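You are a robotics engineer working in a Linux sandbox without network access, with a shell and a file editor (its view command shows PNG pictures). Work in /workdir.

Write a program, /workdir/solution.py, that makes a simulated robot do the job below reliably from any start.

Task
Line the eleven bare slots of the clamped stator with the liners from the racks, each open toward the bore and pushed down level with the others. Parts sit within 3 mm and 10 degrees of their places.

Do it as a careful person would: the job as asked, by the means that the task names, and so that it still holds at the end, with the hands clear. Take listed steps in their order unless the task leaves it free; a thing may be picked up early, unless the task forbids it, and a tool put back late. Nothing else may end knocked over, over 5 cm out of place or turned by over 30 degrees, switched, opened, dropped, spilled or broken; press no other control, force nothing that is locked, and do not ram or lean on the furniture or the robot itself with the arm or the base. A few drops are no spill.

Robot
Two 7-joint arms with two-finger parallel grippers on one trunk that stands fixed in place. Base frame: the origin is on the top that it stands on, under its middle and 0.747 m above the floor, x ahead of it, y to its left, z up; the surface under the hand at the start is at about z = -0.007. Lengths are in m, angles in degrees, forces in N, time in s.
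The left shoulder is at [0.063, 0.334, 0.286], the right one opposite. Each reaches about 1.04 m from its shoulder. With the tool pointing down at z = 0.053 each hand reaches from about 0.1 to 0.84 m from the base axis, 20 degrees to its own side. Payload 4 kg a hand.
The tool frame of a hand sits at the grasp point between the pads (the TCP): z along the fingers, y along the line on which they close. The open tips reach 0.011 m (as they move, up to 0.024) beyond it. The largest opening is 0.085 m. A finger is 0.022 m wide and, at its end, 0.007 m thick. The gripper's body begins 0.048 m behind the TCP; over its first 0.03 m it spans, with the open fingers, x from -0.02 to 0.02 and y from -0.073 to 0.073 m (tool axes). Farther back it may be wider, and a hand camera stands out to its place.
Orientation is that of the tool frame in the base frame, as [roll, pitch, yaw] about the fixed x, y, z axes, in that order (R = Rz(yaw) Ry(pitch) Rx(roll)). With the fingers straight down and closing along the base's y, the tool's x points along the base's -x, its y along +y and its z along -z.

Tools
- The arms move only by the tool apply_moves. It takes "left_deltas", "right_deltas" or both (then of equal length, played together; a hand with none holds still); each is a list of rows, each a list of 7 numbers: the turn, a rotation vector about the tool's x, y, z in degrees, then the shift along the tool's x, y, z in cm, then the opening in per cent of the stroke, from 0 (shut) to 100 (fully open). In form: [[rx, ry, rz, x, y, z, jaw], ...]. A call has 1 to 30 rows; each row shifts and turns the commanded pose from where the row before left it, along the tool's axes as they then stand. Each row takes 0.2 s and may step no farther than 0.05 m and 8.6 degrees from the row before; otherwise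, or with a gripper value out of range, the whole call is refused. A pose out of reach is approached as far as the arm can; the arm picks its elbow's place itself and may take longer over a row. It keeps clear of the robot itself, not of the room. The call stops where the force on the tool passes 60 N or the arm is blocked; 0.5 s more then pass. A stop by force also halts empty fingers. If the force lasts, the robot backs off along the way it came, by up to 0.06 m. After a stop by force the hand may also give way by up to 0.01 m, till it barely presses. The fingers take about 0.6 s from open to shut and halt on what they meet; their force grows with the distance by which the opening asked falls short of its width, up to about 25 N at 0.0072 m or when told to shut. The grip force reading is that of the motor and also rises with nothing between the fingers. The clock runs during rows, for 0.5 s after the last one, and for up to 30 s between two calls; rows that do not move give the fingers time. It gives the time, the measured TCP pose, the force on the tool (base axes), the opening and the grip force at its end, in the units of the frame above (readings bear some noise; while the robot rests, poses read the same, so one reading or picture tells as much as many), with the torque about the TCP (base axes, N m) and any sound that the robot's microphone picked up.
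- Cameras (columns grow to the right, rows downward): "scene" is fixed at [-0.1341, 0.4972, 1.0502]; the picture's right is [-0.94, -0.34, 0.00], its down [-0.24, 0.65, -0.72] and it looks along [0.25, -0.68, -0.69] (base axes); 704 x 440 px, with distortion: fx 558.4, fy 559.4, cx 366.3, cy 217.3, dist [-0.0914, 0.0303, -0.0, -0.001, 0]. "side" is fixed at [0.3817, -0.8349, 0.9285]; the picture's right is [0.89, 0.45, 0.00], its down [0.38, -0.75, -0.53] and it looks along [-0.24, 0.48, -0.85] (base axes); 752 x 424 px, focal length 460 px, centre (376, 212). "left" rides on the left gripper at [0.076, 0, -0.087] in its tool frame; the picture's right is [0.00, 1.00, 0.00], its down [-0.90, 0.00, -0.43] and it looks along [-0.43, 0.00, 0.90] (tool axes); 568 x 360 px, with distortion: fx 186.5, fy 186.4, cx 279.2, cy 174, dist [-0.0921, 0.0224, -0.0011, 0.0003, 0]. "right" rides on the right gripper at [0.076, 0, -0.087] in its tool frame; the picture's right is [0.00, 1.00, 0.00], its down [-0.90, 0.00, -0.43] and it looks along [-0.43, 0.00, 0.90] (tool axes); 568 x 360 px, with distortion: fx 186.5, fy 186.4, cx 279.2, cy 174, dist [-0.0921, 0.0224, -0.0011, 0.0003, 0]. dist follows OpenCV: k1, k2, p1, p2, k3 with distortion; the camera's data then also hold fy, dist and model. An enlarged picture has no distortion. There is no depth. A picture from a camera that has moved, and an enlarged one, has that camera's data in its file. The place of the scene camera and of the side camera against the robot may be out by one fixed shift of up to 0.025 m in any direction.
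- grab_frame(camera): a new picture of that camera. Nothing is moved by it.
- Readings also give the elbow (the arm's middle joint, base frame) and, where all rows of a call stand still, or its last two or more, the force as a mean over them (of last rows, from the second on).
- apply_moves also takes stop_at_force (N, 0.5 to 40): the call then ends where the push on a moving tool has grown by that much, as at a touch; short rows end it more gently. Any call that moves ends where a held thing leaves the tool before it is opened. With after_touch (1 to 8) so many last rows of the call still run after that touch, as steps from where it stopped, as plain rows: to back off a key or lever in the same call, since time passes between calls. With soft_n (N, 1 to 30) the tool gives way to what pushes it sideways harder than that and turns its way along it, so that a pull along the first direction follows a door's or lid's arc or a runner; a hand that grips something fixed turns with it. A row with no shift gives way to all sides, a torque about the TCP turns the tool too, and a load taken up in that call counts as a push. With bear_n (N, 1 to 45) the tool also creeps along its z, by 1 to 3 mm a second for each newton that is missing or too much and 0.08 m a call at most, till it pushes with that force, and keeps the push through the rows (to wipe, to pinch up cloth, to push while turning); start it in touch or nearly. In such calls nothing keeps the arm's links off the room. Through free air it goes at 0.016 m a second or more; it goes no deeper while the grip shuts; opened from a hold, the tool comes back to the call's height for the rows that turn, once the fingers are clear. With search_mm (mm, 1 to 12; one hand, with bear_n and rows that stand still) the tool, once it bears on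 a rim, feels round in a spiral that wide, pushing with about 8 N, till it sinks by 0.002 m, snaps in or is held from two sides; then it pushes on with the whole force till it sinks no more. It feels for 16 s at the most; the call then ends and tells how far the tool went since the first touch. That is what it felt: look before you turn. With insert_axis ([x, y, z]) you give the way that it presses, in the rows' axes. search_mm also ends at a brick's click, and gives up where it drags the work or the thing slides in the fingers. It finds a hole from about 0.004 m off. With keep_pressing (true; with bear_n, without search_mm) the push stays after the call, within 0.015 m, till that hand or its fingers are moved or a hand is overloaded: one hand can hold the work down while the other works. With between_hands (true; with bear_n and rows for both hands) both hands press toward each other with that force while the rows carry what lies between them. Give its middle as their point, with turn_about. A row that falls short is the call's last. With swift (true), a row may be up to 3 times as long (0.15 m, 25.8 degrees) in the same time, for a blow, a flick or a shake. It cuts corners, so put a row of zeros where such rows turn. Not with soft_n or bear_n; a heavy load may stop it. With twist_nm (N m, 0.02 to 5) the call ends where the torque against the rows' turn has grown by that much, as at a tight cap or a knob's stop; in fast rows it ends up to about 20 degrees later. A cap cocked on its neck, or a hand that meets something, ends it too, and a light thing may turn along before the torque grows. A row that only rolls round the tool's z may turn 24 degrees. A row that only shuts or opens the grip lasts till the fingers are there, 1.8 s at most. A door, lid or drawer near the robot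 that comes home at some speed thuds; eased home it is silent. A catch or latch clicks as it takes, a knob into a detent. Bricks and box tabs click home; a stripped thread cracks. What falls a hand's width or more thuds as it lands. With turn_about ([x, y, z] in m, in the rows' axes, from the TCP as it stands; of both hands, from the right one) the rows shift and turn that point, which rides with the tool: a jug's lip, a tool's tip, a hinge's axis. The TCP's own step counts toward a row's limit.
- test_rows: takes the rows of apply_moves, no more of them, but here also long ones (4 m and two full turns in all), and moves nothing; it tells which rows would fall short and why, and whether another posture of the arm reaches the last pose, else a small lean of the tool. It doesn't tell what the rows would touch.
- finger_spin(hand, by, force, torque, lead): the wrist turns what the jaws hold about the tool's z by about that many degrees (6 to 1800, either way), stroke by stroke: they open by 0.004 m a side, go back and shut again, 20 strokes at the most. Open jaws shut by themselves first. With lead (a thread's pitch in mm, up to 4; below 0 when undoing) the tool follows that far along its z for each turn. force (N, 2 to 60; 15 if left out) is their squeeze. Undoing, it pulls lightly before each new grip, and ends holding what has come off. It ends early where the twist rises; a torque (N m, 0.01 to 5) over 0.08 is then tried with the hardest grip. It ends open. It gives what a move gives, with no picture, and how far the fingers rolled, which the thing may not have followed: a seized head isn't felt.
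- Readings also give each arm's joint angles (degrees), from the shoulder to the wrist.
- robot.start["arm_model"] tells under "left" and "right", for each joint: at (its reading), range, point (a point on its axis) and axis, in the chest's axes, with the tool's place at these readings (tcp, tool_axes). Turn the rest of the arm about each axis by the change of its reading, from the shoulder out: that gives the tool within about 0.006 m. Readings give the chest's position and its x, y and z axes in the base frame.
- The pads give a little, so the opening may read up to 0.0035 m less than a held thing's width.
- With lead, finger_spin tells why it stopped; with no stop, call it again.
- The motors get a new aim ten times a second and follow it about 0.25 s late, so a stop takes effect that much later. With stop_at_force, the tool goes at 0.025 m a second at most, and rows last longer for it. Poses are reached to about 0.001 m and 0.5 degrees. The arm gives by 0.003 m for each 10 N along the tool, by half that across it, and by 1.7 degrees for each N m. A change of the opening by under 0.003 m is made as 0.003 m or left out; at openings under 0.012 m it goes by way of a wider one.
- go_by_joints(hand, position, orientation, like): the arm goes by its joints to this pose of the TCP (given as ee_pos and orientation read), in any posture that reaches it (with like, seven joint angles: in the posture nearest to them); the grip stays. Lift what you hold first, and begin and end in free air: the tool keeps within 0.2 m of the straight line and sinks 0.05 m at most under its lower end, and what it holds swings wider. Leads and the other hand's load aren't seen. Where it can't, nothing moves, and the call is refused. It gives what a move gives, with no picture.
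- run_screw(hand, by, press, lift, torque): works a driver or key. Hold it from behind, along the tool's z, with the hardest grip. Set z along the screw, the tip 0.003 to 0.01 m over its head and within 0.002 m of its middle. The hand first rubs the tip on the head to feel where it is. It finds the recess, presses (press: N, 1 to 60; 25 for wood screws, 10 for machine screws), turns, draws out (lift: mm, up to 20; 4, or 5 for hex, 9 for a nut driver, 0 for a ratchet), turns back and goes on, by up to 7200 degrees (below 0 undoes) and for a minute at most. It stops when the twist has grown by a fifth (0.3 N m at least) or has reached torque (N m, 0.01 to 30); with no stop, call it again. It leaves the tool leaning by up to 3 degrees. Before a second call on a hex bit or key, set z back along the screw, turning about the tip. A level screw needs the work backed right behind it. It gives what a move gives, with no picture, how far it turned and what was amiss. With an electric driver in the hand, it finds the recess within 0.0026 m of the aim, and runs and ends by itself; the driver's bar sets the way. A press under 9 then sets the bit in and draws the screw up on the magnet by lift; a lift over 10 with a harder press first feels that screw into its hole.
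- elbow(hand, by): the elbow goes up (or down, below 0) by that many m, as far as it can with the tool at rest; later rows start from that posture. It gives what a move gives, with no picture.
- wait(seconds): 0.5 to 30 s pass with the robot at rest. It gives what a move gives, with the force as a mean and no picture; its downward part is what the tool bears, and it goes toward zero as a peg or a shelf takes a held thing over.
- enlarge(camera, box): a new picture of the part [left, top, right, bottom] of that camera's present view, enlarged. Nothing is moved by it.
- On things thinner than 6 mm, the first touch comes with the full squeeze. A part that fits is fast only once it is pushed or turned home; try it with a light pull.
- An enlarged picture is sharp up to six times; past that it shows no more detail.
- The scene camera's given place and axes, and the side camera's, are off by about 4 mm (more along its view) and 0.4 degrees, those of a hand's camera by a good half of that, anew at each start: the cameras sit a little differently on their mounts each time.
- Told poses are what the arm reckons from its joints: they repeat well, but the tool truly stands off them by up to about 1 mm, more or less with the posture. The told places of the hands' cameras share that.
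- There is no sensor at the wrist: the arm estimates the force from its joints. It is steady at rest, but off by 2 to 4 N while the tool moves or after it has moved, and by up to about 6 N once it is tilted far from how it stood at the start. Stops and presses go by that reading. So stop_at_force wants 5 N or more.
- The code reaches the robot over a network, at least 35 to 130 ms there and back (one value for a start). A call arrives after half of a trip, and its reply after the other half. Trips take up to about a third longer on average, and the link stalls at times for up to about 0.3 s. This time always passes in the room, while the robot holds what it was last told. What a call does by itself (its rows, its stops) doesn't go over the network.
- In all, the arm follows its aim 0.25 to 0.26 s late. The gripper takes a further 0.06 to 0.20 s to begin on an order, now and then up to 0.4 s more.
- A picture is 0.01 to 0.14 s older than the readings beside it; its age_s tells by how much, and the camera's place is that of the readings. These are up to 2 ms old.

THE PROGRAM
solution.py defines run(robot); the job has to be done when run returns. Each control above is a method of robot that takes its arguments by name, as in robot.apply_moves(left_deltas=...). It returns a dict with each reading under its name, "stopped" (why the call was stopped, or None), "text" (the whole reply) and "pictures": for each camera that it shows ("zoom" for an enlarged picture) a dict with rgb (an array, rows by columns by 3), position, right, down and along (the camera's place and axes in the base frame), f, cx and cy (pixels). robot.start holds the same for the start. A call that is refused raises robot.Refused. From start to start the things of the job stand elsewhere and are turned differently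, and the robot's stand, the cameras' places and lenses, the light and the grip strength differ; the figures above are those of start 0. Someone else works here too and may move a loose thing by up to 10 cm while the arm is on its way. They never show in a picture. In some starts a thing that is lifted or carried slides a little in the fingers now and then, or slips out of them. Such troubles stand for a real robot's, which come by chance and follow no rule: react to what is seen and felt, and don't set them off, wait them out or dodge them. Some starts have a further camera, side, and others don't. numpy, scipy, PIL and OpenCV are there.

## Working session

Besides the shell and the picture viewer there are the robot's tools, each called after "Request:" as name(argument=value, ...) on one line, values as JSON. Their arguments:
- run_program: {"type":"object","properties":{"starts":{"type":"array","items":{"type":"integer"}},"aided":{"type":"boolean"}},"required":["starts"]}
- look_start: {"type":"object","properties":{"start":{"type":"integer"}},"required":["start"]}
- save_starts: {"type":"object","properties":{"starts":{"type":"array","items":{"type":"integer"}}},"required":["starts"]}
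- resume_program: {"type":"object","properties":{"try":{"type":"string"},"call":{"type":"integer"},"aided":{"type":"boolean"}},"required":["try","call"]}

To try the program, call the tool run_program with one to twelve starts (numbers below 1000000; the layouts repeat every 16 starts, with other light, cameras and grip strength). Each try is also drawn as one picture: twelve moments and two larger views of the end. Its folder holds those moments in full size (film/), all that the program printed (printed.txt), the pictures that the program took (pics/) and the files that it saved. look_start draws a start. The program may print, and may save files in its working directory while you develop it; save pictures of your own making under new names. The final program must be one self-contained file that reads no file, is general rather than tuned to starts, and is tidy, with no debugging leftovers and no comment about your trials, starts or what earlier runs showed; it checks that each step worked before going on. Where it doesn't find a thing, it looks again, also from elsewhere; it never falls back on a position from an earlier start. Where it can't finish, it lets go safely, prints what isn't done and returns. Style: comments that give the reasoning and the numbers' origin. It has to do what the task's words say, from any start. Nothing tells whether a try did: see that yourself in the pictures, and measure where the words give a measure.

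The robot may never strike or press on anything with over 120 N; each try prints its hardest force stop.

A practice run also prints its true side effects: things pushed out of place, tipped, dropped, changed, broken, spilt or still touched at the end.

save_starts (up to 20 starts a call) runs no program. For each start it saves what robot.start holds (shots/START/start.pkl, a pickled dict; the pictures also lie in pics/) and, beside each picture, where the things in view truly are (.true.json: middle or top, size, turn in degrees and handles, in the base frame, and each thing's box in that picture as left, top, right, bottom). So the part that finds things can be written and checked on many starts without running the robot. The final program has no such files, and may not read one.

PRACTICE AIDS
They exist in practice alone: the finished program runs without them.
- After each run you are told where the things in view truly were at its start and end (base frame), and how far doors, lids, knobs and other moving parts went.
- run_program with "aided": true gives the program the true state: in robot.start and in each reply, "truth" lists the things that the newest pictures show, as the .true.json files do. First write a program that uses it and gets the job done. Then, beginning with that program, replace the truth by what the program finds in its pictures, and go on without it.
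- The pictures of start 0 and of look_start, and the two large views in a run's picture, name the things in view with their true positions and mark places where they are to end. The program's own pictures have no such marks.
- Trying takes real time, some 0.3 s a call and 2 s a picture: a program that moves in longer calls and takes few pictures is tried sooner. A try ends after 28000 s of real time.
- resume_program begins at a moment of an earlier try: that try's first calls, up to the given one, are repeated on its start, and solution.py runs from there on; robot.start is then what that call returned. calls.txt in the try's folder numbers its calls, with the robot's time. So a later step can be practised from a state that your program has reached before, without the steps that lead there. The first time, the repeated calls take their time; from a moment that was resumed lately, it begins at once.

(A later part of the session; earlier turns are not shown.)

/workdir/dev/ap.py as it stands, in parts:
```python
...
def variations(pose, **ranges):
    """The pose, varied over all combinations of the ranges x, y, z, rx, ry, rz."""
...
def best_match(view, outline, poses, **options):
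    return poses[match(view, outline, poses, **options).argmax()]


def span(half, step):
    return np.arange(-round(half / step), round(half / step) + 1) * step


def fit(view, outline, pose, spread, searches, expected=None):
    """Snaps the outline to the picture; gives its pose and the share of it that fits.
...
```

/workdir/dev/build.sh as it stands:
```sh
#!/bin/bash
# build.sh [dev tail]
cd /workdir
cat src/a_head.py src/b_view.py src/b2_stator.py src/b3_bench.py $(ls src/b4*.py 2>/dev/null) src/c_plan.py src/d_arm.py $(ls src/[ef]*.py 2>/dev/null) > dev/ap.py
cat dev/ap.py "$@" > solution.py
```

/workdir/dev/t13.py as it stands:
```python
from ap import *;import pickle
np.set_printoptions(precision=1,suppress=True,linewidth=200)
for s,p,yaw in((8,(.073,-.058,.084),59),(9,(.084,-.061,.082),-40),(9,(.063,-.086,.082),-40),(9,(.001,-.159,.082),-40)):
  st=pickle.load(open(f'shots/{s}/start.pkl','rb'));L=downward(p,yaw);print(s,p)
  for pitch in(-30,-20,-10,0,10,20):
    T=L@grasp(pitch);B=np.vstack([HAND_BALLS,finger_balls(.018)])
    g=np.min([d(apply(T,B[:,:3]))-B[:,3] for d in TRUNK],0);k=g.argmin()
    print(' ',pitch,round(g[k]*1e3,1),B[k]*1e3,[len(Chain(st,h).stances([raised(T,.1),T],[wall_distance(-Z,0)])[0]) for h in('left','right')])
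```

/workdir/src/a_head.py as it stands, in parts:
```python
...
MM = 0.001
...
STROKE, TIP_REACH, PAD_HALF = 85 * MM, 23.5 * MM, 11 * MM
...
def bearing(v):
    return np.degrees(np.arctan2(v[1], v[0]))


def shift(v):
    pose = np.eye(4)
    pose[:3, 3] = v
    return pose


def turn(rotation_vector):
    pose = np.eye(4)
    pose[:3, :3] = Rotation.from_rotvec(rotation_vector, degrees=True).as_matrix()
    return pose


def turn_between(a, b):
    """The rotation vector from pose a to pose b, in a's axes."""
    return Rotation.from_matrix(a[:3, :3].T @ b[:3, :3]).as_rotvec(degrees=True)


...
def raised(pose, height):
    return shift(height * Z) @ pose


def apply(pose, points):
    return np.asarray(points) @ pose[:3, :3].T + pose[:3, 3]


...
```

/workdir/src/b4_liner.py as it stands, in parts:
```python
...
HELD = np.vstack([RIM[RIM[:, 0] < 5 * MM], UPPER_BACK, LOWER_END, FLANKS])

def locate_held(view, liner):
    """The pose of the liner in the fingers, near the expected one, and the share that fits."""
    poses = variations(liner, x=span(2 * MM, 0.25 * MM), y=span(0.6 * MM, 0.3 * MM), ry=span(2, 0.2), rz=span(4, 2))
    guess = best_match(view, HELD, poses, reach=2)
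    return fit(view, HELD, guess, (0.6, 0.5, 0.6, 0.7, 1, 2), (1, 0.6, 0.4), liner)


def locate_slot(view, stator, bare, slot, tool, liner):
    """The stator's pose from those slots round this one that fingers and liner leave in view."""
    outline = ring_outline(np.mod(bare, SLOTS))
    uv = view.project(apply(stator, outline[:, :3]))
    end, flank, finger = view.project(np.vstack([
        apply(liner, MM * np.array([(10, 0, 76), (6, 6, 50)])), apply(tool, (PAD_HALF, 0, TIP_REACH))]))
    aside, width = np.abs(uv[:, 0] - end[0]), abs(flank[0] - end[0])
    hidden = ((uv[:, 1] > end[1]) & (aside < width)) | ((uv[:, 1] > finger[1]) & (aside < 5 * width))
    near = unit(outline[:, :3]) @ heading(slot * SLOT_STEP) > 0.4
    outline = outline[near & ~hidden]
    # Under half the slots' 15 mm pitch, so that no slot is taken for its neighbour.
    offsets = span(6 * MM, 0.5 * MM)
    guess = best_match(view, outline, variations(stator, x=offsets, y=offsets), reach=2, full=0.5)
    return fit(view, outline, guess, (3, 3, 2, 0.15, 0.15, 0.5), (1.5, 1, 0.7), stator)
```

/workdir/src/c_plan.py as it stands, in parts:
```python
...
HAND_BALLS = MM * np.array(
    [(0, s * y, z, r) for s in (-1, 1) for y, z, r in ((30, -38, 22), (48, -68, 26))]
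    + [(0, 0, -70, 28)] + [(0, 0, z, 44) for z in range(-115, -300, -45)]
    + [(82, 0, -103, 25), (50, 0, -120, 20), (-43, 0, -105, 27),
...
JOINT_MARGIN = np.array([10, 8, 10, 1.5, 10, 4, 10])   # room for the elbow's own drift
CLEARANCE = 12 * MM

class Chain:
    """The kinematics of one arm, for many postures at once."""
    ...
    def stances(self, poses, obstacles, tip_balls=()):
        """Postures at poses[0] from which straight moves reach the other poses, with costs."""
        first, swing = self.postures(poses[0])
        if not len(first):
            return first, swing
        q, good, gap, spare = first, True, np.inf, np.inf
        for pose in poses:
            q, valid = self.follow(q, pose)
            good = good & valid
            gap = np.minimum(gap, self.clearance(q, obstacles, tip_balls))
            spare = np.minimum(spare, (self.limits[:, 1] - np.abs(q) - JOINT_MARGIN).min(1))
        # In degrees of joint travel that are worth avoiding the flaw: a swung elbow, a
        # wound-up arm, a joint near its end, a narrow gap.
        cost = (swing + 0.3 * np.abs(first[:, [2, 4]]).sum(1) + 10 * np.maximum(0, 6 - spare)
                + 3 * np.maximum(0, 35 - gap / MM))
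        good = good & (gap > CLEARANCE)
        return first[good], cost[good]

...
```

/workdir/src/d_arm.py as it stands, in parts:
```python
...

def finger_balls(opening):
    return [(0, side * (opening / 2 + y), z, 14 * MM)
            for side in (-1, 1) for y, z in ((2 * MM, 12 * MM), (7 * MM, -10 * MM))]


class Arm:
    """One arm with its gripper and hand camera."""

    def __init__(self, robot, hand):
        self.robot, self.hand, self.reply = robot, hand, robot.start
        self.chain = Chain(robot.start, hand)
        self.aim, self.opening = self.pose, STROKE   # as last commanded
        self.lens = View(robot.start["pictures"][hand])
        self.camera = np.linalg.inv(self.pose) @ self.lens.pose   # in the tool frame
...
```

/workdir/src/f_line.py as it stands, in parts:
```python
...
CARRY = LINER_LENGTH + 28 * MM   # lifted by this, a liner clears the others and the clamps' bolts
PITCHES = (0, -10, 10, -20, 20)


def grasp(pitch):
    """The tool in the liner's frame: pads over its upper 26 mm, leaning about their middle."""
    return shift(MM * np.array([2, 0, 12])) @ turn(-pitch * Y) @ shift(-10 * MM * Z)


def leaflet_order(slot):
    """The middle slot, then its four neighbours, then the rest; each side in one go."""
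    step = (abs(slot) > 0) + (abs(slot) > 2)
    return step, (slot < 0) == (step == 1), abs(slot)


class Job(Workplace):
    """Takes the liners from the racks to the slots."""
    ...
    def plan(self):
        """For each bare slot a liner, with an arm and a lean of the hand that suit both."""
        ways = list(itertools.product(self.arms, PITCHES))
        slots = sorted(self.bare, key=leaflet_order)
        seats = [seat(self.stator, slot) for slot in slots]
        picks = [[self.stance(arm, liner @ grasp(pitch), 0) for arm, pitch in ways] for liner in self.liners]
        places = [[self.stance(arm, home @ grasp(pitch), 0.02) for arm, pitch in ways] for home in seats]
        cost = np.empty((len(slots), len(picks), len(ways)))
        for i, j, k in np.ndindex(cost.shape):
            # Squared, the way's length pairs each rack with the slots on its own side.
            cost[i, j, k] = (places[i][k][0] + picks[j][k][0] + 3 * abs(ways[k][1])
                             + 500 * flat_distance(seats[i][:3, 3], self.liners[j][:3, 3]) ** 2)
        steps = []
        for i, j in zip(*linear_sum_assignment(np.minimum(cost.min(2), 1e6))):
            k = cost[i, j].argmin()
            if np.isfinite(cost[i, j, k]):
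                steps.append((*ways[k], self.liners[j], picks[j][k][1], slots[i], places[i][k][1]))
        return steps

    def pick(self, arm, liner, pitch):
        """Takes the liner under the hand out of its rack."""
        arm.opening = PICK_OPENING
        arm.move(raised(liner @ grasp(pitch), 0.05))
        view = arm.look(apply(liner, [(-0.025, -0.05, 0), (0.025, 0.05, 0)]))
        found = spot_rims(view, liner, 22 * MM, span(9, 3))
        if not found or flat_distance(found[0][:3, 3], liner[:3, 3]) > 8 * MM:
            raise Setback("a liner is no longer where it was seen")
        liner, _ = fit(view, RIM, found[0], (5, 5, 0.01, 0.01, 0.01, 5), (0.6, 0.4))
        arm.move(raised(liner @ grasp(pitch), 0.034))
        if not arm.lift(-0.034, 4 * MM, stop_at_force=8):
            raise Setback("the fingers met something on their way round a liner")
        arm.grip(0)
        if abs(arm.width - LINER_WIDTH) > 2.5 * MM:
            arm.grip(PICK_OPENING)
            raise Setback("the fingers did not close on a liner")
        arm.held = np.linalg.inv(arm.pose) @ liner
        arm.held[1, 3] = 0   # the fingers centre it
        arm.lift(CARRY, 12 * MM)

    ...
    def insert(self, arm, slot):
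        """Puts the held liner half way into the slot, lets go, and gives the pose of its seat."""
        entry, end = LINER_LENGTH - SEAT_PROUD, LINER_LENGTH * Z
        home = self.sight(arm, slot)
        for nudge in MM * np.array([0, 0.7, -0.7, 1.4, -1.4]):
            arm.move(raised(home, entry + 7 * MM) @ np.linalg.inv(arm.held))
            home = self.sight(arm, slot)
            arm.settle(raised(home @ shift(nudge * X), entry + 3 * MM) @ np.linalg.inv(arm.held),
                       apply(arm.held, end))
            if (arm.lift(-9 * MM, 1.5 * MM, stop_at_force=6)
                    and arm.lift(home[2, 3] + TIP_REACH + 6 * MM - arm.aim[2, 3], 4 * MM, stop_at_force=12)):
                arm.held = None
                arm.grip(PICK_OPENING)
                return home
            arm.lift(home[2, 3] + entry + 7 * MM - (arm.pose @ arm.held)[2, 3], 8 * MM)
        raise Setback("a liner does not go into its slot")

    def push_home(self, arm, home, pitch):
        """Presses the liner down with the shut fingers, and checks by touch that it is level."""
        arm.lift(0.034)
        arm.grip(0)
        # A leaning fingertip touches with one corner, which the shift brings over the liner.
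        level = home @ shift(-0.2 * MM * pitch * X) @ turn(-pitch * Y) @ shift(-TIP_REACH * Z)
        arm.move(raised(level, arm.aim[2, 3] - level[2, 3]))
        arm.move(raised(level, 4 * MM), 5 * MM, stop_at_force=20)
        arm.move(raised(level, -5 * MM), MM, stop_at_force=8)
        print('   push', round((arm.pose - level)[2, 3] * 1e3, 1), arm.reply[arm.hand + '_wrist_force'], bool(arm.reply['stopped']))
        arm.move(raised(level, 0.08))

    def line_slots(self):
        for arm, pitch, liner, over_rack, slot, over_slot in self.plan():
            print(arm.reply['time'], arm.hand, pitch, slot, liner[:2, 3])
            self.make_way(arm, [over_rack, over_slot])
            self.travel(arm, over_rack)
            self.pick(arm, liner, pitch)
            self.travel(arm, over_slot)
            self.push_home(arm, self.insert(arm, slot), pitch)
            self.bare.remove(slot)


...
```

View /workdir/pics/m.png

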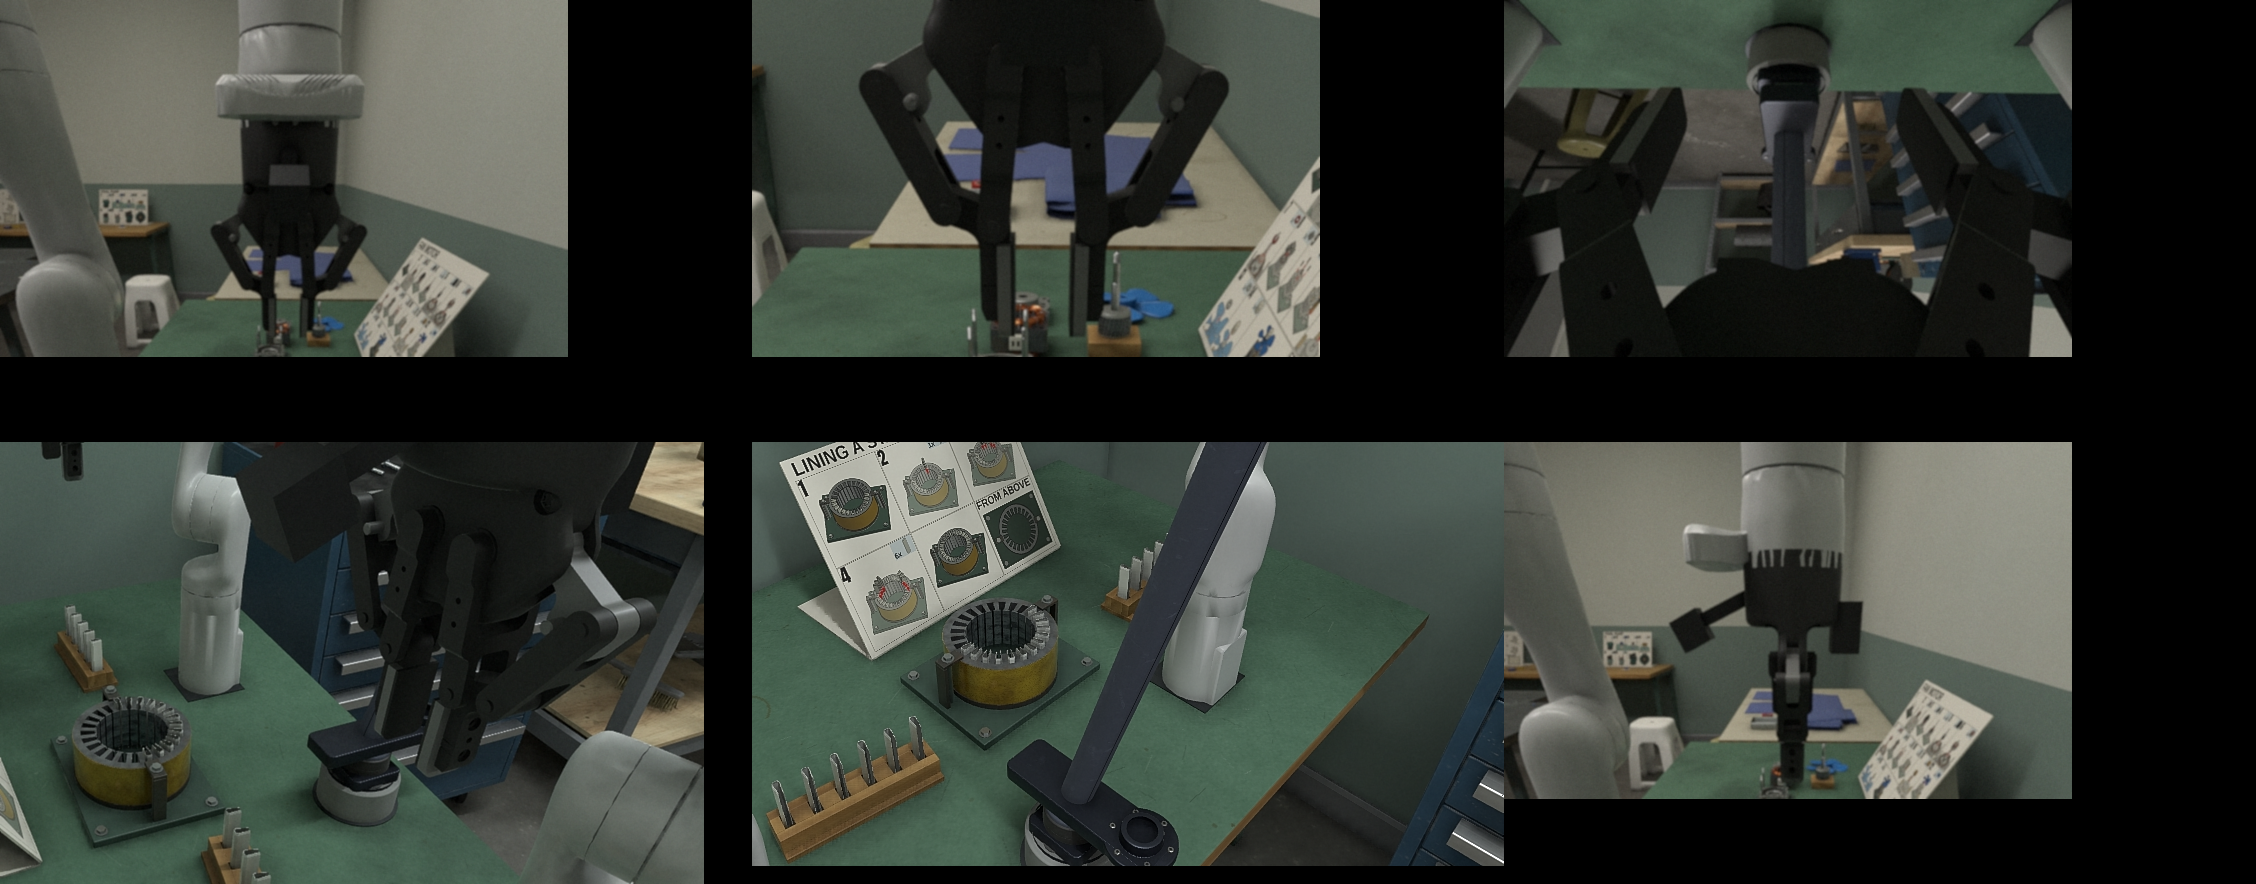

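```bash
cd /workdir && python3 - <<'E'
def sub(p,*pairs):
    s=open(p).read()
    for a,b in pairs:
        assert a in s,(p,a)
        s=s.replace(a,b)
    open(p,'w').write(s)
open('dev/ed.py','w').write('''def sub(p,*pairs):
    p='/workdir/src/'+p;s=open(p).read()
    for a,b in pairs:
        assert a in s,(p,a)
        s=s.replace(a,b)
    open(p,'w').write(s)
def cut(p,a,b,new):
    p='/workdir/src/'+p;s=open(p).read();i=s.index(a);j=len(s) if b is None else s.index(b,i+1)
    open(p,'w').write(s[:i]+new+s[j:])
''')
import sys;sys.path.insert(0,'dev')
from ed import *
sub('c_plan.py',('''    [(0, s * y, z, r) for s in (-1, 1) for y, z, r in ((30, -38, 22), (48, -68, 26))]
    + [(0, 0, -70, 28)] +''','''    [(0, y, -72, 25) for y in (-50, -17, 17, 50)] +'''),
("CLEARANCE = 12 * MM","CLEARANCE, TIGHT_CLEARANCE = 12 * MM, 4 * MM   # on the way; at the work, if need be"),
("good = good & (gap > CLEARANCE)","good = good & (gap > TIGHT_CLEARANCE)"),
("+ 3 * np.maximum(0, 35 - gap / MM))","+ 0.25 * np.maximum(0, 35 - gap / MM) ** 2)"))
cut('d_arm.py','def finger_balls','class Arm','''def finger_balls(opening):
    """Balls that cover the fingers and their links at this opening."""
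    half = opening / MM / 2
    balls = [(0, half + 5, 13, 13), (0, half + 8, -7, 13), (0, half / 2 + 11, -38, 21)]
    balls += [(x, y, z, r) for x in (-6, 6) for y, z, r in ((half + 24, -28, 11), (half / 2 + 40, -48, 13))]
    return [MM * np.array([x, side * y, z, r]) for side in (-1, 1) for x, y, z, r in balls]


''')
cut('b4_liner.py','def locate_held','def locate_slot','''def locate_held(view, liner):
    """The pose of the liner in the fingers, near the expected one, and the share that fits."""
    # The pads pinch it at its widest line, so it turns about that point and cannot move across.
    pinch = shift(MM * np.array([5.8, 0, 12]))
    outline = HELD - np.r_[pinch[:3, 3], 0, 0, 0, 0]
    expected = liner @ pinch
    guess = best_match(view, outline, variations(
        expected, z=span(14 * MM, 0.5 * MM), ry=span(15, 0.25), rz=span(6, 3)), reach=2, full=0.3)
    return (lambda pose, share: (pose @ np.linalg.inv(pinch), share))(*fit(view, outline, guess, (0.6, 0.2, 0.6, 0.7, 1, 1), (1, 0.6, 0.4), expected))


''')
cut('f_line.py','def grasp','def leaflet_order','''def grasp(pitch, depth):
    """The tool in the liner's frame, with the pads that deep over it and leaning by pitch."""
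    return shift((2 * MM, 0, depth / 2)) @ turn(-pitch * Y) @ shift((depth / 2 - TIP_REACH) * Z)


# Each with its cost (as in Chain.stances): upright and deep holds best and shows the most.
GRASPS = [(grasp(pitch, depth * MM), 3 * abs(pitch) + 3 * (26 - depth))
          for pitch in (0, -10, 10, -20, 20) for depth in (26, 17)]


''')
sub('f_line.py',("PITCHES = (0, -10, 10, -20, 20)\n",""),
("ways = list(itertools.product(self.arms, PITCHES))","ways = [(arm, hold, cost) for arm in self.arms for hold, cost in GRASPS]"),
("liner @ grasp(pitch), 0) for arm, pitch in ways","liner @ hold, 0) for arm, hold, _ in ways"),
("home @ grasp(pitch), 0.02) for arm, pitch in ways","home @ hold, 0.02) for arm, hold, _ in ways"),
("3 * abs(ways[k][1])","ways[k][2]"),("(*ways[k], self","(*ways[k][:2], self"),
("def pick(self, arm, liner, pitch)","def pick(self, arm, liner, hold)"),("liner @ grasp(pitch)","liner @ hold"),
("def push_home(self, arm, home, pitch)","def push_home(self, arm, home)"),
('''        # A leaning fingertip touches with one corner, which the shift brings over the liner.
        level = home @ shift(-0.2 * MM * pitch * X) @ turn(-pitch * Y) @ shift(-TIP_REACH * Z)
''','''        # A leaning fingertip touches with one corner, which is brought over the liner.
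        lean = turn_between(home, arm.aim)[1]
        corner = -np.clip(lean / 8, -1, 1) * X
        level = home @ shift(3 * MM * corner) @ turn(lean * Y) @ shift(-PAD_HALF * corner - TIP_REACH * Z)
'''),("raised(level, -5 * MM), MM, stop_at_force=8","raised(level, -7 * MM), 1.2 * MM, stop_at_force=8"),
("for arm, pitch, liner, over_rack","for arm, hold, liner, over_rack"),("print(arm.reply['time'], arm.hand, pitch, slot, liner[:2, 3])","print(arm.hand, -turn_between(np.eye(4), hold)[1].round(), (hold[2, 3] * 1e3).round(), slot, liner[:2, 3])"),
("self.pick(arm, liner, pitch)","self.pick(arm, liner, hold)"),("self.insert(arm, slot), pitch)","self.insert(arm, slot))"),
("TIP_REACH + 6 * MM","TIP_REACH + 7 * MM"))
s=open('dev/tr.py').read()
s+='''
_sight = Job.sight
def sight(self, arm, slot):
    before = arm.pose @ arm.held
    r = _sight(self, arm, slot)
    L = arm.pose @ arm.held; c = apply(L, .038 * Z)
    T = [t for t in arm.robot.last.get('truth', []) if 'slot liner' in t['name']]
    if T:
        t = min(T, key=lambda t: np.linalg.norm(t['centre'] - c))
        d = (t['centre'] - apply(before, .038 * Z)) @ before[:3, :3] * 1e3; e = (t['centre'] - c) @ L[:3, :3] * 1e3
        if max(np.linalg.norm(d), np.linalg.norm(e)) > 2: print('   !! slid', len(arm.robot.log) - 1, d, 'err', e, t['tilt'], t['yaw'] + 90 - bearing(before[:, 0]))
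    return r
Job.sight = sight
'''
open('dev/tr.py','w').write(s)
E
dev/build.sh dev/tr.py dev/rec.py; sed -i 's/for pitch in(-30,-20,-10,0,10,20)/for pitch,dp in itertools.product((-20,-10,0),(.026,.017))/; s/grasp(pitch)/grasp(pitch,dp)/' dev/t13.py; python3 dev/t13.py | head -14
```

```text
8 (0.073, -0.058, 0.084)
  -20 6.7 [  6. -33. -28.  11.] [15, 0]
  -20 9.7 [  6. -33. -28.  11.] [15, 0]
  -10 1.0 [  6. -33. -28.  11.] [17, 12]
  -10 4.4 [  6. -33. -28.  11.] [17, 11]
  0 -4.9 [  6. -33. -28.  11.] [19, 20]
  0 -0.5 [  6. -33. -28.  11.] [19, 18]
9 (0.084, -0.061, 0.082)
  -20 -6.2 [ -43.    0. -105.   27.] [22, 16]
  -20 -5.1 [ -43.    0. -105.   27.] [22, 16]
  -10 6.9 [  0.  -15.5 -38.   21. ] [19, 17]
  -10 9.6 [  0.  -15.5 -38.   21. ] [19, 17]
  0 15.3 [  0.  -15.5 -38.   21. ] [21, 16]
  0 18.1 [  0.  -15.5 -38.   21. ] [21, 15]
```

Request:
run_program(starts=[16,17,18,19,21,22,23,24,25,27], aided=true)

```text
start 16: the program ran to its end; ended at 481 s after 283 calls; force stops 0; side effects: none; picture: runs/013_start16/film.png
truly, at the start (base frame, m): short slot liner middle [0.25, -0.073, 0.038], turned -76.0 degrees; short slot liner middle [0.258, -0.104, 0.038], turned -76.0 degrees; short slot liner middle [0.265, -0.135, 0.038], turned -76.0 degrees; short slot liner middle [0.273, -0.166, 0.038], turned -76.0 degrees; short slot liner middle [0.28, -0.197, 0.038], turned -76.0 degrees; short slot liner middle [0.288, -0.228, 0.038], turned -76.0 degrees; short slot liner middle [0.223, -0.589, 0.038], turned -87.0 degrees; short slot liner middle [0.225, -0.621, 0.038], turned -87.0 degrees; short slot liner middle [0.226, -0.653, 0.038], turned -87.0 degrees; short slot liner middle [0.228, -0.685, 0.038], turned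 -87.0 degrees; short slot liner middle [0.23, -0.717, 0.038], turned -87.0 degrees; long brass nut middle [0.401, 0.163, 0.01], turned -96.0 degrees; short liner rack middle [0.226, -0.653, 0.007], turned -87.0 degrees; yellow capacitor middle [0.351, 0.168, 0.03], turned -96.0 degrees; long brass nut middle [0.407, 0.212, 0.01], turned -96.0 degrees; white spinner nut middle [0.357, 0.218, 0.014], turned -96.0 degrees
truly, at the end (base frame, m): short slot liner middle [0.239, -0.377, 0.042], turned -21.0 degrees; short slot liner middle [0.252, -0.384, 0.042], turned -36.0 degrees; short slot liner middle [0.263, -0.394, 0.042], turned -50.0 degrees; short slot liner middle [0.275, -0.437, 0.042], turned -95.0 degrees; short slot liner middle [0.271, -0.407, 0.042], turned -67.0 degrees; short slot liner middle [0.275, -0.422, 0.042], turned -81.0 degrees; short slot liner middle [0.271, -0.451, 0.042], turned -112.0 degrees; short slot liner middle [0.264, -0.465, 0.042], turned -125.0 degrees; short slot liner middle [0.253, -0.476, 0.042], turned -141.0 degrees; short slot liner middle [0.241, -0.483, 0.042], turned -157.0 degrees; short slot liner middle [0.227, -0.488, 0.042], turned -171.0 degrees; lining leaflet middle [0.483, -0.384, 0.125], turned -96.0 degrees; long liner rack middle [0.269, -0.151, 0.007], turned -76.0 degrees; short liner rack middle [0.226, -0.653, 0.007], turned -87.0 degrees

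start 17: the program ran to its end; ended at 443 s after 270 calls; force stops 0; side effects: none; picture: runs/013_start17/film.png
truly, at the start (base frame, m): short slot liner middle [0.195, 0.431, 0.039], turned -77.0 degrees; short slot liner middle [0.203, 0.4, 0.039], turned -77.0 degrees; short slot liner middle [0.21, 0.368, 0.039], turned -77.0 degrees; short slot liner middle [0.218, 0.337, 0.039], turned -77.0 degrees; short slot liner middle [0.225, 0.306, 0.039], turned -77.0 degrees; short slot liner middle [0.232, 0.275, 0.039], turned -77.0 degrees; short slot liner middle [0.257, -0.12, 0.039], turned -104.0 degrees; short slot liner middle [0.249, -0.151, 0.039], turned -104.0 degrees; short slot liner middle [0.241, -0.182, 0.039], turned -104.0 degrees; short slot liner middle [0.233, -0.213, 0.039], turned -104.0 degrees; short slot liner middle [0.225, -0.244, 0.039], turned -104.0 degrees; lining leaflet middle [0.485, 0.135, 0.126], turned -82.0 degrees; short liner rack middle [0.241, -0.182, 0.008], turned -104.0 degrees; long liner rack middle [0.214, 0.353, 0.008], turned -77.0 degrees; yellow capacitor middle [0.345, 0.713, 0.031], turned -96.0 degrees; long brass nut middle [0.395, 0.707, 0.011], turned -96.0 degrees
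truly, at the end (base frame, m): short slot liner middle [0.26, 0.149, 0.043], turned -51.0 degrees; short slot liner middle [0.268, 0.136, 0.043], turned -65.0 degrees; short slot liner middle [0.272, 0.122, 0.043], turned -83.0 degrees; short slot liner middle [0.236, 0.166, 0.043], turned -20.0 degrees; short slot liner middle [0.249, 0.159, 0.043], turned -39.0 degrees; short slot liner middle [0.272, 0.107, 0.043], turned -96.0 degrees; short slot liner middle [0.269, 0.092, 0.043], turned -112.0 degrees; short slot liner middle [0.262, 0.079, 0.043], turned -127.0 degrees; short slot liner middle [0.26, -0.028, 0.002], turned -129.0 degrees; short slot liner middle [0.239, 0.061, 0.043], turned -156.0 degrees; short slot liner middle [0.225, 0.056, 0.043], turned -171.0 degrees; long liner rack middle [0.214, 0.353, 0.008], turned -76.0 degrees; lining leaflet middle [0.485, 0.135, 0.126], turned -82.0 degrees; short liner rack middle [0.241, -0.182, 0.008], turned -104.0 degrees

start 18: the program ran to its end; ended at 517 s after 307 calls; force stops 0; side effects: none; picture: runs/013_start18/film.png
truly, at the start (base frame, m): short slot liner middle [0.234, 0.197, 0.044], turned -100.0 degrees; short slot liner middle [0.229, 0.166, 0.044], turned -100.0 degrees; short slot liner middle [0.223, 0.134, 0.044], turned -100.0 degrees; short slot liner middle [0.218, 0.103, 0.044], turned -100.0 degrees; short slot liner middle [0.212, 0.071, 0.044], turned -100.0 degrees; short slot liner middle [0.207, 0.04, 0.044], turned -100.0 degrees; short slot liner middle [0.231, -0.384, 0.044], turned -88.0 degrees; short slot liner middle [0.232, -0.416, 0.044], turned -88.0 degrees; short slot liner middle [0.234, -0.448, 0.044], turned -88.0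 degrees; short slot liner middle [0.235, -0.48, 0.044], turned -88.0 degrees; short slot liner middle [0.236, -0.512, 0.044], turned -88.0 degrees; lining leaflet middle [0.515, -0.244, 0.13], turned -88.0 degrees; short liner rack middle [0.234, -0.448, 0.013], turned -88.0 degrees
truly, at the end (base frame, m): short slot liner middle [0.275, -0.091, 0.048], turned -16.0 degrees; short slot liner middle [0.288, -0.097, 0.048], turned -31.0 degrees; short slot liner middle [0.3, -0.106, 0.048], turned -45.0 degrees; short slot liner middle [0.309, -0.118, 0.048], turned -59.0 degrees; short slot liner middle [0.314, -0.133, 0.048], turned -76.0 degrees; short slot liner middle [0.316, -0.148, 0.048], turned -91.0 degrees; short slot liner middle [0.313, -0.162, 0.048], turned -106.0 degrees; short slot liner middle [0.308, -0.176, 0.048], turned -120.0 degrees; short slot liner middle [0.299, -0.188, 0.048], turned -136.0 degrees; short slot liner middle [0.286, -0.197, 0.048], turned -151.0 degrees; short slot liner middle [0.272, -0.203, 0.048], turned -166.0 degrees; long liner rack middle [0.22, 0.119, 0.013], turned -100.0 degrees; lining leaflet middle [0.515, -0.244, 0.13], turned -88.0 degrees; short liner rack middle [0.234, -0.448, 0.013], turned -88.0 degrees; yellow capacitor middle [0.336, 0.462, 0.036], turned -91.0 degrees; red fibre washer middle [0.286, 0.463, 0.016], turned -91.0 degrees

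start 19: the program ran to its end; ended at 486 s after 284 calls; force stops 0; side effects: none; picture: runs/013_start19/film.png
truly, at the start (base frame, m): short slot liner middle [0.241, -0.018, 0.042], turned -55.0 degrees; short slot liner middle [0.259, -0.044, 0.042], turned -55.0 degrees; short slot liner middle [0.278, -0.071, 0.042], turned -55.0 degrees; short slot liner middle [0.296, -0.097, 0.042], turned -55.0 degrees; short slot liner middle [0.315, -0.123, 0.042], turned -55.0 degrees; short slot liner middle [0.333, -0.149, 0.042], turned -55.0 degrees; short slot liner middle [0.29, -0.546, 0.042], turned -65.0 degrees; short slot liner middle [0.304, -0.575, 0.042], turned -65.0 degrees; short slot liner middle [0.317, -0.604, 0.042], turned -65.0 degrees; short slot liner middle [0.33, -0.633, 0.042], turned -65.0 degrees; short slot liner middle [0.344, -0.662, 0.042], turned -65.0 degrees; short liner rack middle [0.317, -0.604, 0.011], turned -65.0 degrees; lining leaflet middle [0.529, -0.285, 0.129], turned -93.0 degrees; long liner rack middle [0.287, -0.084, 0.011], turned -55.0 degrees; yellow capacitor middle [0.353, 0.255, 0.034], turned -90.0 degrees
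truly, at the end (base frame, m): short slot liner middle [0.3, -0.299, 0.046], turned -16.0 degrees; short slot liner middle [0.315, -0.304, 0.046], turned -30.0 degrees; short slot liner middle [0.326, -0.314, 0.046], turned -45.0 degrees; short slot liner middle [0.335, -0.326, 0.046], turned -60.0 degrees; short slot liner middle [0.341, -0.34, 0.046], turned -74.0 degrees; short slot liner middle [0.343, -0.355, 0.046], turned -90.0 degrees; short slot liner middle [0.341, -0.37, 0.046], turned -106.0 degrees; short slot liner middle [0.335, -0.383, 0.046], turned -122.0 degrees; short slot liner middle [0.326, -0.395, 0.046], turned -133.0 degrees; short slot liner middle [0.3, -0.41, 0.046], turned -165.0 degrees; short slot liner middle [0.314, -0.405, 0.046], turned -148.0 degrees; lining leaflet middle [0.529, -0.285, 0.129], turned -93.0 degrees; short liner rack middle [0.317, -0.604, 0.011], turned -65.0 degrees; long liner rack middle [0.287, -0.084, 0.011], turned -55.0 degrees

start 21: the program ran to its end; ended at 343 s after 215 calls; force stops 0; side effects: none; picture: runs/013_start21/film.png
truly, at the start (base frame, m): short slot liner middle [0.226, 0.053, 0.046], turned -60.0 degrees; short slot liner middle [0.242, 0.026, 0.046], turned -60.0 degrees; short slot liner middle [0.258, -0.002, 0.046], turned -60.0 degrees; short slot liner middle [0.274, -0.029, 0.046], turned -60.0 degrees; short slot liner middle [0.291, -0.057, 0.046], turned -60.0 degrees; short slot liner middle [0.307, -0.085, 0.046], turned -60.0 degrees; short slot liner middle [0.22, -0.538, 0.046], turned -69.0 degrees; short slot liner middle [0.232, -0.567, 0.046], turned -69.0 degrees; short slot liner middle [0.243, -0.597, 0.046], turned -69.0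 degrees; short slot liner middle [0.254, -0.627, 0.046], turned -69.0 degrees; short slot liner middle [0.266, -0.657, 0.046], turned -69.0 degrees; lining leaflet middle [0.539, -0.149, 0.133], turned -73.0 degrees; short liner rack middle [0.243, -0.597, 0.015], turned -69.0 degrees; long liner rack middle [0.266, -0.016, 0.015], turned -60.0 degrees
truly, at the end (base frame, m): short slot liner middle [0.226, 0.053, 0.046], turned -59.0 degrees; short slot liner middle [0.242, 0.026, 0.046], turned -59.0 degrees; short slot liner middle [0.258, -0.002, 0.046], turned -59.0 degrees; short slot liner middle [0.33, -0.262, 0.05], turned -56.0 degrees; short slot liner middle [0.337, -0.276, 0.05], turned -69.0 degrees; short slot liner middle [0.341, -0.291, 0.05], turned -84.0 degrees; short slot liner middle [0.34, -0.305, 0.05], turned -99.0 degrees; short slot liner middle [0.336, -0.32, 0.05], turned -114.0 degrees; short slot liner middle [0.328, -0.333, 0.05], turned -129.0 degrees; short slot liner middle [0.254, -0.627, 0.046], turned -69.0 degrees; short slot liner middle [0.266, -0.657, 0.046], turned -69.0 degrees; short liner rack middle [0.243, -0.597, 0.015], turned -69.0 degrees; long liner rack middle [0.266, -0.015, 0.015], turned -60.0 degrees; yellow capacitor middle [0.287, 0.317, 0.038], turned -84.0 degrees; lining leaflet middle [0.539, -0.149, 0.133], turned -73.0 degrees; red fibre washer middle [0.238, 0.312, 0.018], turned -84.0 degrees

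start 22: the program ran to its end; ended at 475 s after 280 calls; force stops 0; side effects: none; picture: runs/013_start22/film.png
truly, at the start (base frame, m): short slot liner middle [0.058, 0.124, 0.041], turned -42.0 degrees; short slot liner middle [0.081, 0.102, 0.041], turned -42.0 degrees; short slot liner middle [0.105, 0.081, 0.041], turned -42.0 degrees; short slot liner middle [0.128, 0.059, 0.041], turned -42.0 degrees; short slot liner middle [0.152, 0.038, 0.041], turned -42.0 degrees; short slot liner middle [0.176, 0.016, 0.041], turned -42.0 degrees; short slot liner middle [0.471, -0.221, 0.041], turned -67.0 degrees; short slot liner middle [0.484, -0.25, 0.041], turned -67.0 degrees; short slot liner middle [0.496, -0.28, 0.041], turned -67.0 degrees; short slot liner middle [0.509, -0.309, 0.041], turned -67.0 degrees; short slot liner middle [0.521, -0.339, 0.041], turned -67.0 degrees; lining leaflet middle [0.41, 0.1, 0.128], turned -33.0 degrees; short liner rack middle [0.496, -0.28, 0.01], turned -67.0 degrees
truly, at the end (base frame, m): short slot liner middle [0.234, -0.065, 0.045], turned 29.0 degrees; short slot liner middle [0.248, -0.059, 0.045], turned 14.0 degrees; short slot liner middle [0.263, -0.058, 0.045], turned -1.0 degrees; short slot liner middle [0.279, -0.059, 0.045], turned -15.0 degrees; short slot liner middle [0.292, -0.065, 0.045], turned -31.0 degrees; short slot liner middle [0.304, -0.074, 0.045], turned -45.0 degrees; short slot liner middle [0.313, -0.086, 0.045], turned -64.0 degrees; short slot liner middle [0.319, -0.1, 0.045], turned -75.0 degrees; short slot liner middle [0.321, -0.115, 0.045], turned -90.0 degrees; short slot liner middle [0.319, -0.13, 0.045], turned -105.0 degrees; short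 slot liner middle [0.313, -0.144, 0.045], turned -119.0 degrees; long liner rack middle [0.117, 0.07, 0.01], turned -42.0 degrees; lining leaflet middle [0.41, 0.1, 0.128], turned -33.0 degrees; short liner rack middle [0.496, -0.28, 0.01], turned -67.0 degrees

start 23: the program ran to its end; ended at 495 s after 297 calls; force stops 0; side effects: none; picture: runs/013_start23/film.png
truly, at the start (base frame, m): short slot liner middle [0.515, 0.412, 0.04], turned -137.0 degrees; short slot liner middle [0.492, 0.39, 0.04], turned -137.0 degrees; short slot liner middle [0.468, 0.367, 0.04], turned -137.0 degrees; short slot liner middle [0.445, 0.345, 0.04], turned -137.0 degrees; short slot liner middle [0.422, 0.323, 0.04], turned -137.0 degrees; short slot liner middle [0.399, 0.301, 0.04], turned -137.0 degrees; short slot liner middle [0.193, -0.073, 0.04], turned -158.0 degrees; short slot liner middle [0.164, -0.085, 0.04], turned -158.0 degrees; short slot liner middle [0.134, -0.097, 0.04], turned -158.0 degrees; short slot liner middle [0.104, -0.108, 0.04], turned -158.0 degrees; short slot liner middle [0.075, -0.12, 0.04], turned -158.0 degrees; lining leaflet middle [0.495, 0.035, 0.126], turned -127.0 degrees; long liner rack middle [0.457, 0.356, 0.009], turned -137.0 degrees; red fibre washer middle [0.688, 0.59, 0.012], turned -131.0 degrees; yellow capacitor middle [0.725, 0.557, 0.032], turned -131.0 degrees; short liner rack middle [0.134, -0.097, 0.009], turned -158.0 degrees
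truly, at the end (base frame, m): short slot liner middle [0.326, 0.169, 0.044], turned -57.0 degrees; short slot liner middle [0.333, 0.156, 0.044], turned -71.0 degrees; short slot liner middle [0.337, 0.141, 0.044], turned -86.0 degrees; short slot liner middle [0.336, 0.126, 0.044], turned -101.0 degrees; short slot liner middle [0.331, 0.111, 0.044], turned -114.0 degrees; short slot liner middle [0.323, 0.099, 0.044], turned -130.0 degrees; short slot liner middle [0.311, 0.09, 0.044], turned -145.0 degrees; short slot liner middle [0.299, 0.082, 0.044], turned -161.0 degrees; short slot liner middle [0.284, 0.079, 0.044], turned -176.0 degrees; short slot liner middle [0.268, 0.08, 0.044], turned 169.0 degrees; short slot liner middle [0.254, 0.085, 0.044], turned 155.0 degrees; lining leaflet middle [0.495, 0.035, 0.126], turned -127.0 degrees; long liner rack middle [0.457, 0.356, 0.009], turned -137.0 degrees; short liner rack middle [0.134, -0.097, 0.009], turned -158.0 degrees

start 24: the program ran to its end; ended at 461 s after 276 calls; force stops 0; side effects: none; picture: runs/013_start24/film.png
truly, at the start (base frame, m): short slot liner middle [0.227, 0.089, 0.042], turned -76.0 degrees; short slot liner middle [0.235, 0.058, 0.042], turned -76.0 degrees; short slot liner middle [0.243, 0.027, 0.042], turned -76.0 degrees; short slot liner middle [0.25, -0.004, 0.042], turned -76.0 degrees; short slot liner middle [0.258, -0.035, 0.042], turned -76.0 degrees; short slot liner middle [0.266, -0.066, 0.042], turned -76.0 degrees; short slot liner middle [0.253, -0.478, 0.042], turned -127.0 degrees; short slot liner middle [0.234, -0.503, 0.042], turned -127.0 degrees; short slot liner middle [0.214, -0.528, 0.042], turned -127.0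 degrees; short slot liner middle [0.195, -0.554, 0.042], turned -127.0 degrees; short slot liner middle [0.176, -0.579, 0.042], turned -127.0 degrees; lining leaflet middle [0.516, -0.351, 0.128], turned -96.0 degrees; short liner rack middle [0.214, -0.529, 0.011], turned -127.0 degrees; long liner rack middle [0.247, 0.012, 0.011], turned -76.0 degrees
truly, at the end (base frame, m): short slot liner middle [0.25, -0.205, 0.046], turned -18.0 degrees; short slot liner middle [0.264, -0.212, 0.046], turned -35.0 degrees; short slot liner middle [0.275, -0.222, 0.046], turned -49.0 degrees; short slot liner middle [0.283, -0.235, 0.046], turned -65.0 degrees; short slot liner middle [0.255, -0.311, 0.046], turned -154.0 degrees; short slot liner middle [0.241, -0.315, 0.046], turned -170.0 degrees; short slot liner middle [0.288, -0.263, 0.046], turned -95.0 degrees; short slot liner middle [0.285, -0.279, 0.046], turned -111.0 degrees; short slot liner middle [0.278, -0.292, 0.046], turned -125.0 degrees; short slot liner middle [0.268, -0.303, 0.046], turned -140.0 degrees; short slot liner middle [0.288, -0.249, 0.046], turned -79.0 degrees; long liner rack middle [0.247, 0.012, 0.011], turned -76.0 degrees; lining leaflet middle [0.516, -0.351, 0.128], turned -96.0 degrees; short liner rack middle [0.214, -0.528, 0.011], turned -127.0 degrees

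start 25: the program ran to its end; ended at 502 s after 275 calls; force stops 0; side effects: none; picture: runs/013_start25/film.png
truly, at the start (base frame, m): short slot liner middle [0.496, 0.265, 0.037], turned -156.0 degrees; short slot liner middle [0.466, 0.252, 0.037], turned -156.0 degrees; short slot liner middle [0.437, 0.239, 0.037], turned -156.0 degrees; short slot liner middle [0.408, 0.226, 0.037], turned -156.0 degrees; short slot liner middle [0.379, 0.213, 0.037], turned -156.0 degrees; short slot liner middle [0.35, 0.2, 0.037], turned -156.0 degrees; short slot liner middle [0.084, -0.061, 0.037], turned -130.0 degrees; short slot liner middle [0.063, -0.086, 0.037], turned -130.0 degrees; short slot liner middle [0.043, -0.11, 0.037], turned -130.0 degrees; short slot liner middle [0.022, -0.134, 0.037], turned -130.0 degrees; short slot liner middle [0.001, -0.159, 0.037], turned -130.0 degrees; lining leaflet middle [0.5, 0.015, 0.124], turned -145.0 degrees; long liner rack middle [0.423, 0.233, 0.006], turned -156.0 degrees; red fibre washer middle [0.685, 0.501, 0.009], turned -136.0 degrees; yellow capacitor middle [0.72, 0.465, 0.029], turned -136.0 degrees; black spacer middle [0.721, 0.536, 0.013], turned -136.0 degrees
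truly, at the end (base frame, m): short slot liner middle [0.292, 0.101, 0.041], turned -75.0 degrees; short slot liner middle [0.295, 0.086, 0.041], turned -91.0 degrees; short slot liner middle [0.287, 0.114, 0.041], turned -60.0 degrees; short slot liner middle [0.292, 0.071, 0.041], turned -105.0 degrees; short slot liner middle [0.286, 0.057, 0.041], turned -119.0 degrees; short slot liner middle [0.277, 0.046, 0.041], turned -136.0 degrees; short slot liner middle [0.251, 0.031, 0.041], turned -166.0 degrees; short slot liner middle [0.236, 0.029, 0.041], turned 180.0 degrees; short slot liner middle [0.265, 0.036, 0.041], turned -151.0 degrees; short slot liner middle [0.221, 0.032, 0.041], turned 164.0 degrees; short slot liner middle [0.207, 0.037, 0.041], turned 151.0 degrees; lining leaflet middle [0.5, 0.015, 0.124], turned -145.0 degrees; long liner rack middle [0.423, 0.233, 0.006], turned -156.0 degrees; short liner rack middle [0.043, -0.11, 0.006], turned -130.0 degrees

start 27: the program ran to its end; ended at 387 s after 232 calls; force stops 0; side effects: ls liner2 is still touched; picture: runs/013_start27/film.png
truly, at the start (base frame, m): short slot liner middle [0.038, 0.112, 0.041], turned -30.0 degrees; short slot liner middle [0.066, 0.096, 0.041], turned -30.0 degrees; short slot liner middle [0.094, 0.08, 0.041], turned -30.0 degrees; short slot liner middle [0.121, 0.064, 0.041], turned -30.0 degrees; short slot liner middle [0.149, 0.048, 0.041], turned -30.0 degrees; short slot liner middle [0.177, 0.032, 0.041], turned -30.0 degrees; short slot liner middle [0.392, -0.277, 0.041], turned -59.0 degrees; short slot liner middle [0.409, -0.304, 0.041], turned -59.0 degrees; short slot liner middle [0.425, -0.331, 0.041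], turned -59.0 degrees; short slot liner middle [0.442, -0.359, 0.041], turned -59.0 degrees; short slot liner middle [0.458, -0.386, 0.041], turned -59.0 degrees; lining leaflet middle [0.476, 0.027, 0.128], turned -31.0 degrees; short liner rack middle [0.425, -0.331, 0.01], turned -59.0 degrees
truly, at the end (base frame, m): short slot liner middle [0.038, 0.112, 0.041], turned -30.0 degrees; short slot liner middle [0.066, 0.096, 0.041], turned -30.0 degrees; short slot liner middle [0.093, 0.081, 0.165], turned -35.0 degrees; short slot liner middle [0.281, -0.007, -0.001], turned -163.0 degrees; short slot liner middle [0.294, -0.108, 0.045], turned -27.0 degrees; short slot liner middle [0.306, -0.117, 0.045], turned -43.0 degrees; short slot liner middle [0.316, -0.128, 0.045], turned -57.0 degrees; short slot liner middle [0.322, -0.142, 0.045], turned -72.0 degrees; short slot liner middle [0.326, -0.157, 0.045], turned -87.0 degrees; short slot liner middle [0.324, -0.172, 0.045], turned -101.0 degrees; short slot liner middle [0.319, -0.186, 0.045], turned -117.0 degrees; long liner rack middle [0.107, 0.072, 0.01], turned -30.0 degrees; yellow capacitor middle [-0.142, 0.297, 0.033], turned -42.0 degrees; red fibre washer middle [-0.175, 0.26, 0.013], turned -42.0 degrees; long brass nut middle [-0.108, 0.334, 0.013], turned -42.0 degrees; lining leaflet middle [0.476, 0.027, 0.128], turned -31.0 degrees
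```

```bash
cd /workdir && for d in runs/013_*; do echo == $d; grep -v -E '^(   held|   settle|   push|left|right| *$)' $d/printed.txt | cut -c1-260; done
```

```text
== runs/013_start16
   !! 1.8 ['move', 'find_stator', 'run', 'run'] None [1.0, -1.4, 0.0] 0.0853 [ -1.4   0.4 -15.5] {}
bare []
== runs/013_start17
   !! 234.2 ['take_posture', 'travel', 'line_slots', 'run'] stopped (left hand): the held thing left the tool; the commanded pose is now the measured one [-0.3, 1.0, 1.1] 0.0 [ 15.18 -97.59   5.51] {'heard': 'thud', 'stopped (left hand)': 'the held thing left 
a liner slipped out of the fingers
   !! slid 212 [ 1.41 -0.95 -1.49] err [ 1.34 -0.87 -1.4 ] 1 -4.081015358890269
bare [-3]
== runs/013_start18
a liner is no longer where it was seen
a liner is no longer where it was seen
   !! slid 202 [0.38 0.59 0.09] err [0.59 0.7  1.81] 0 0.5347739885123559
bare []
== runs/013_start19
a liner is no longer where it was seen
bare []
== runs/013_start21
   !! slid 56 [ 1.07  1.11 -1.62] err [ 0.45  0.86 -1.69] 0 5.06645292205889
   !! slid 58 [ 0.93  0.9  -1.89] err [ 0.86  0.74 -1.78] 0 3.2716795869145265
   !! slid 77 [-0.02  0.55  0.16] err [0.7  0.6  2.15] 0 0.2950277282808429
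a liner is no longer where it was seen
a liner is no longer where it was seen
a liner is no longer where it was seen
a liner is no longer where it was seen
bare [-5, -4, 3, 4, 5]
== runs/013_start22
   !! slid 59 [ 1.51 -1.21 -1.  ] err [ 1.18 -0.98 -1.11] 0 -5.474001681575551
   !! slid 131 [ 1.52  0.35 -2.6 ] err [ 1.19  0.33 -2.44] 0 4.234858102716835
   !! slid 133 [ 1.72 -0.07 -2.44] err [ 1.4  -0.33 -2.11] 0 4.355543100114662
bare []
== runs/013_start23
   !! 464.8 ['move', 'lift', 'insert', 'line_slots'] stopped in row 7 (left hand): the force on the tool changed by as much as was asked; the commanded pose now lies on the row's line, as far along as the tool got [-0.1, -0.2, 0.4] 0.0092 [ 0.13 -0.02  5.01] {
   !! 474.2 ['move', 'lift', 'insert', 'line_slots'] stopped in row 6 (left hand): the force on the tool changed by as much as was asked; the commanded pose now lies on the row's line, as far along as the tool got [-1.6, 1.1, -1.4] 0.0092 [ 0.39 -0.03  5.7 ] {
bare []
== runs/013_start24
bare []
== runs/013_start25
   !! slid 195 [-0.91 -1.09  1.42] err [-0.87 -0.82  1.32] 1 358.81461382363557
bare []
== runs/013_start27
   !! 145.3 ['take_posture', 'travel', 'line_slots', 'run'] stopped (right hand): the held thing left the tool; the commanded pose is now the measured one [-2.1, -0.6, 0.8] 0.0 [-4.2   9.39 -0.21] {'stopped (right hand)': 'the held thing left the tool; the com
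a liner slipped out of the fingers
the right arm refused a move: it found no way there; nothing moved
the right arm refused a move: it found no way there; nothing moved
bare [2, 3, 4, 5]
```

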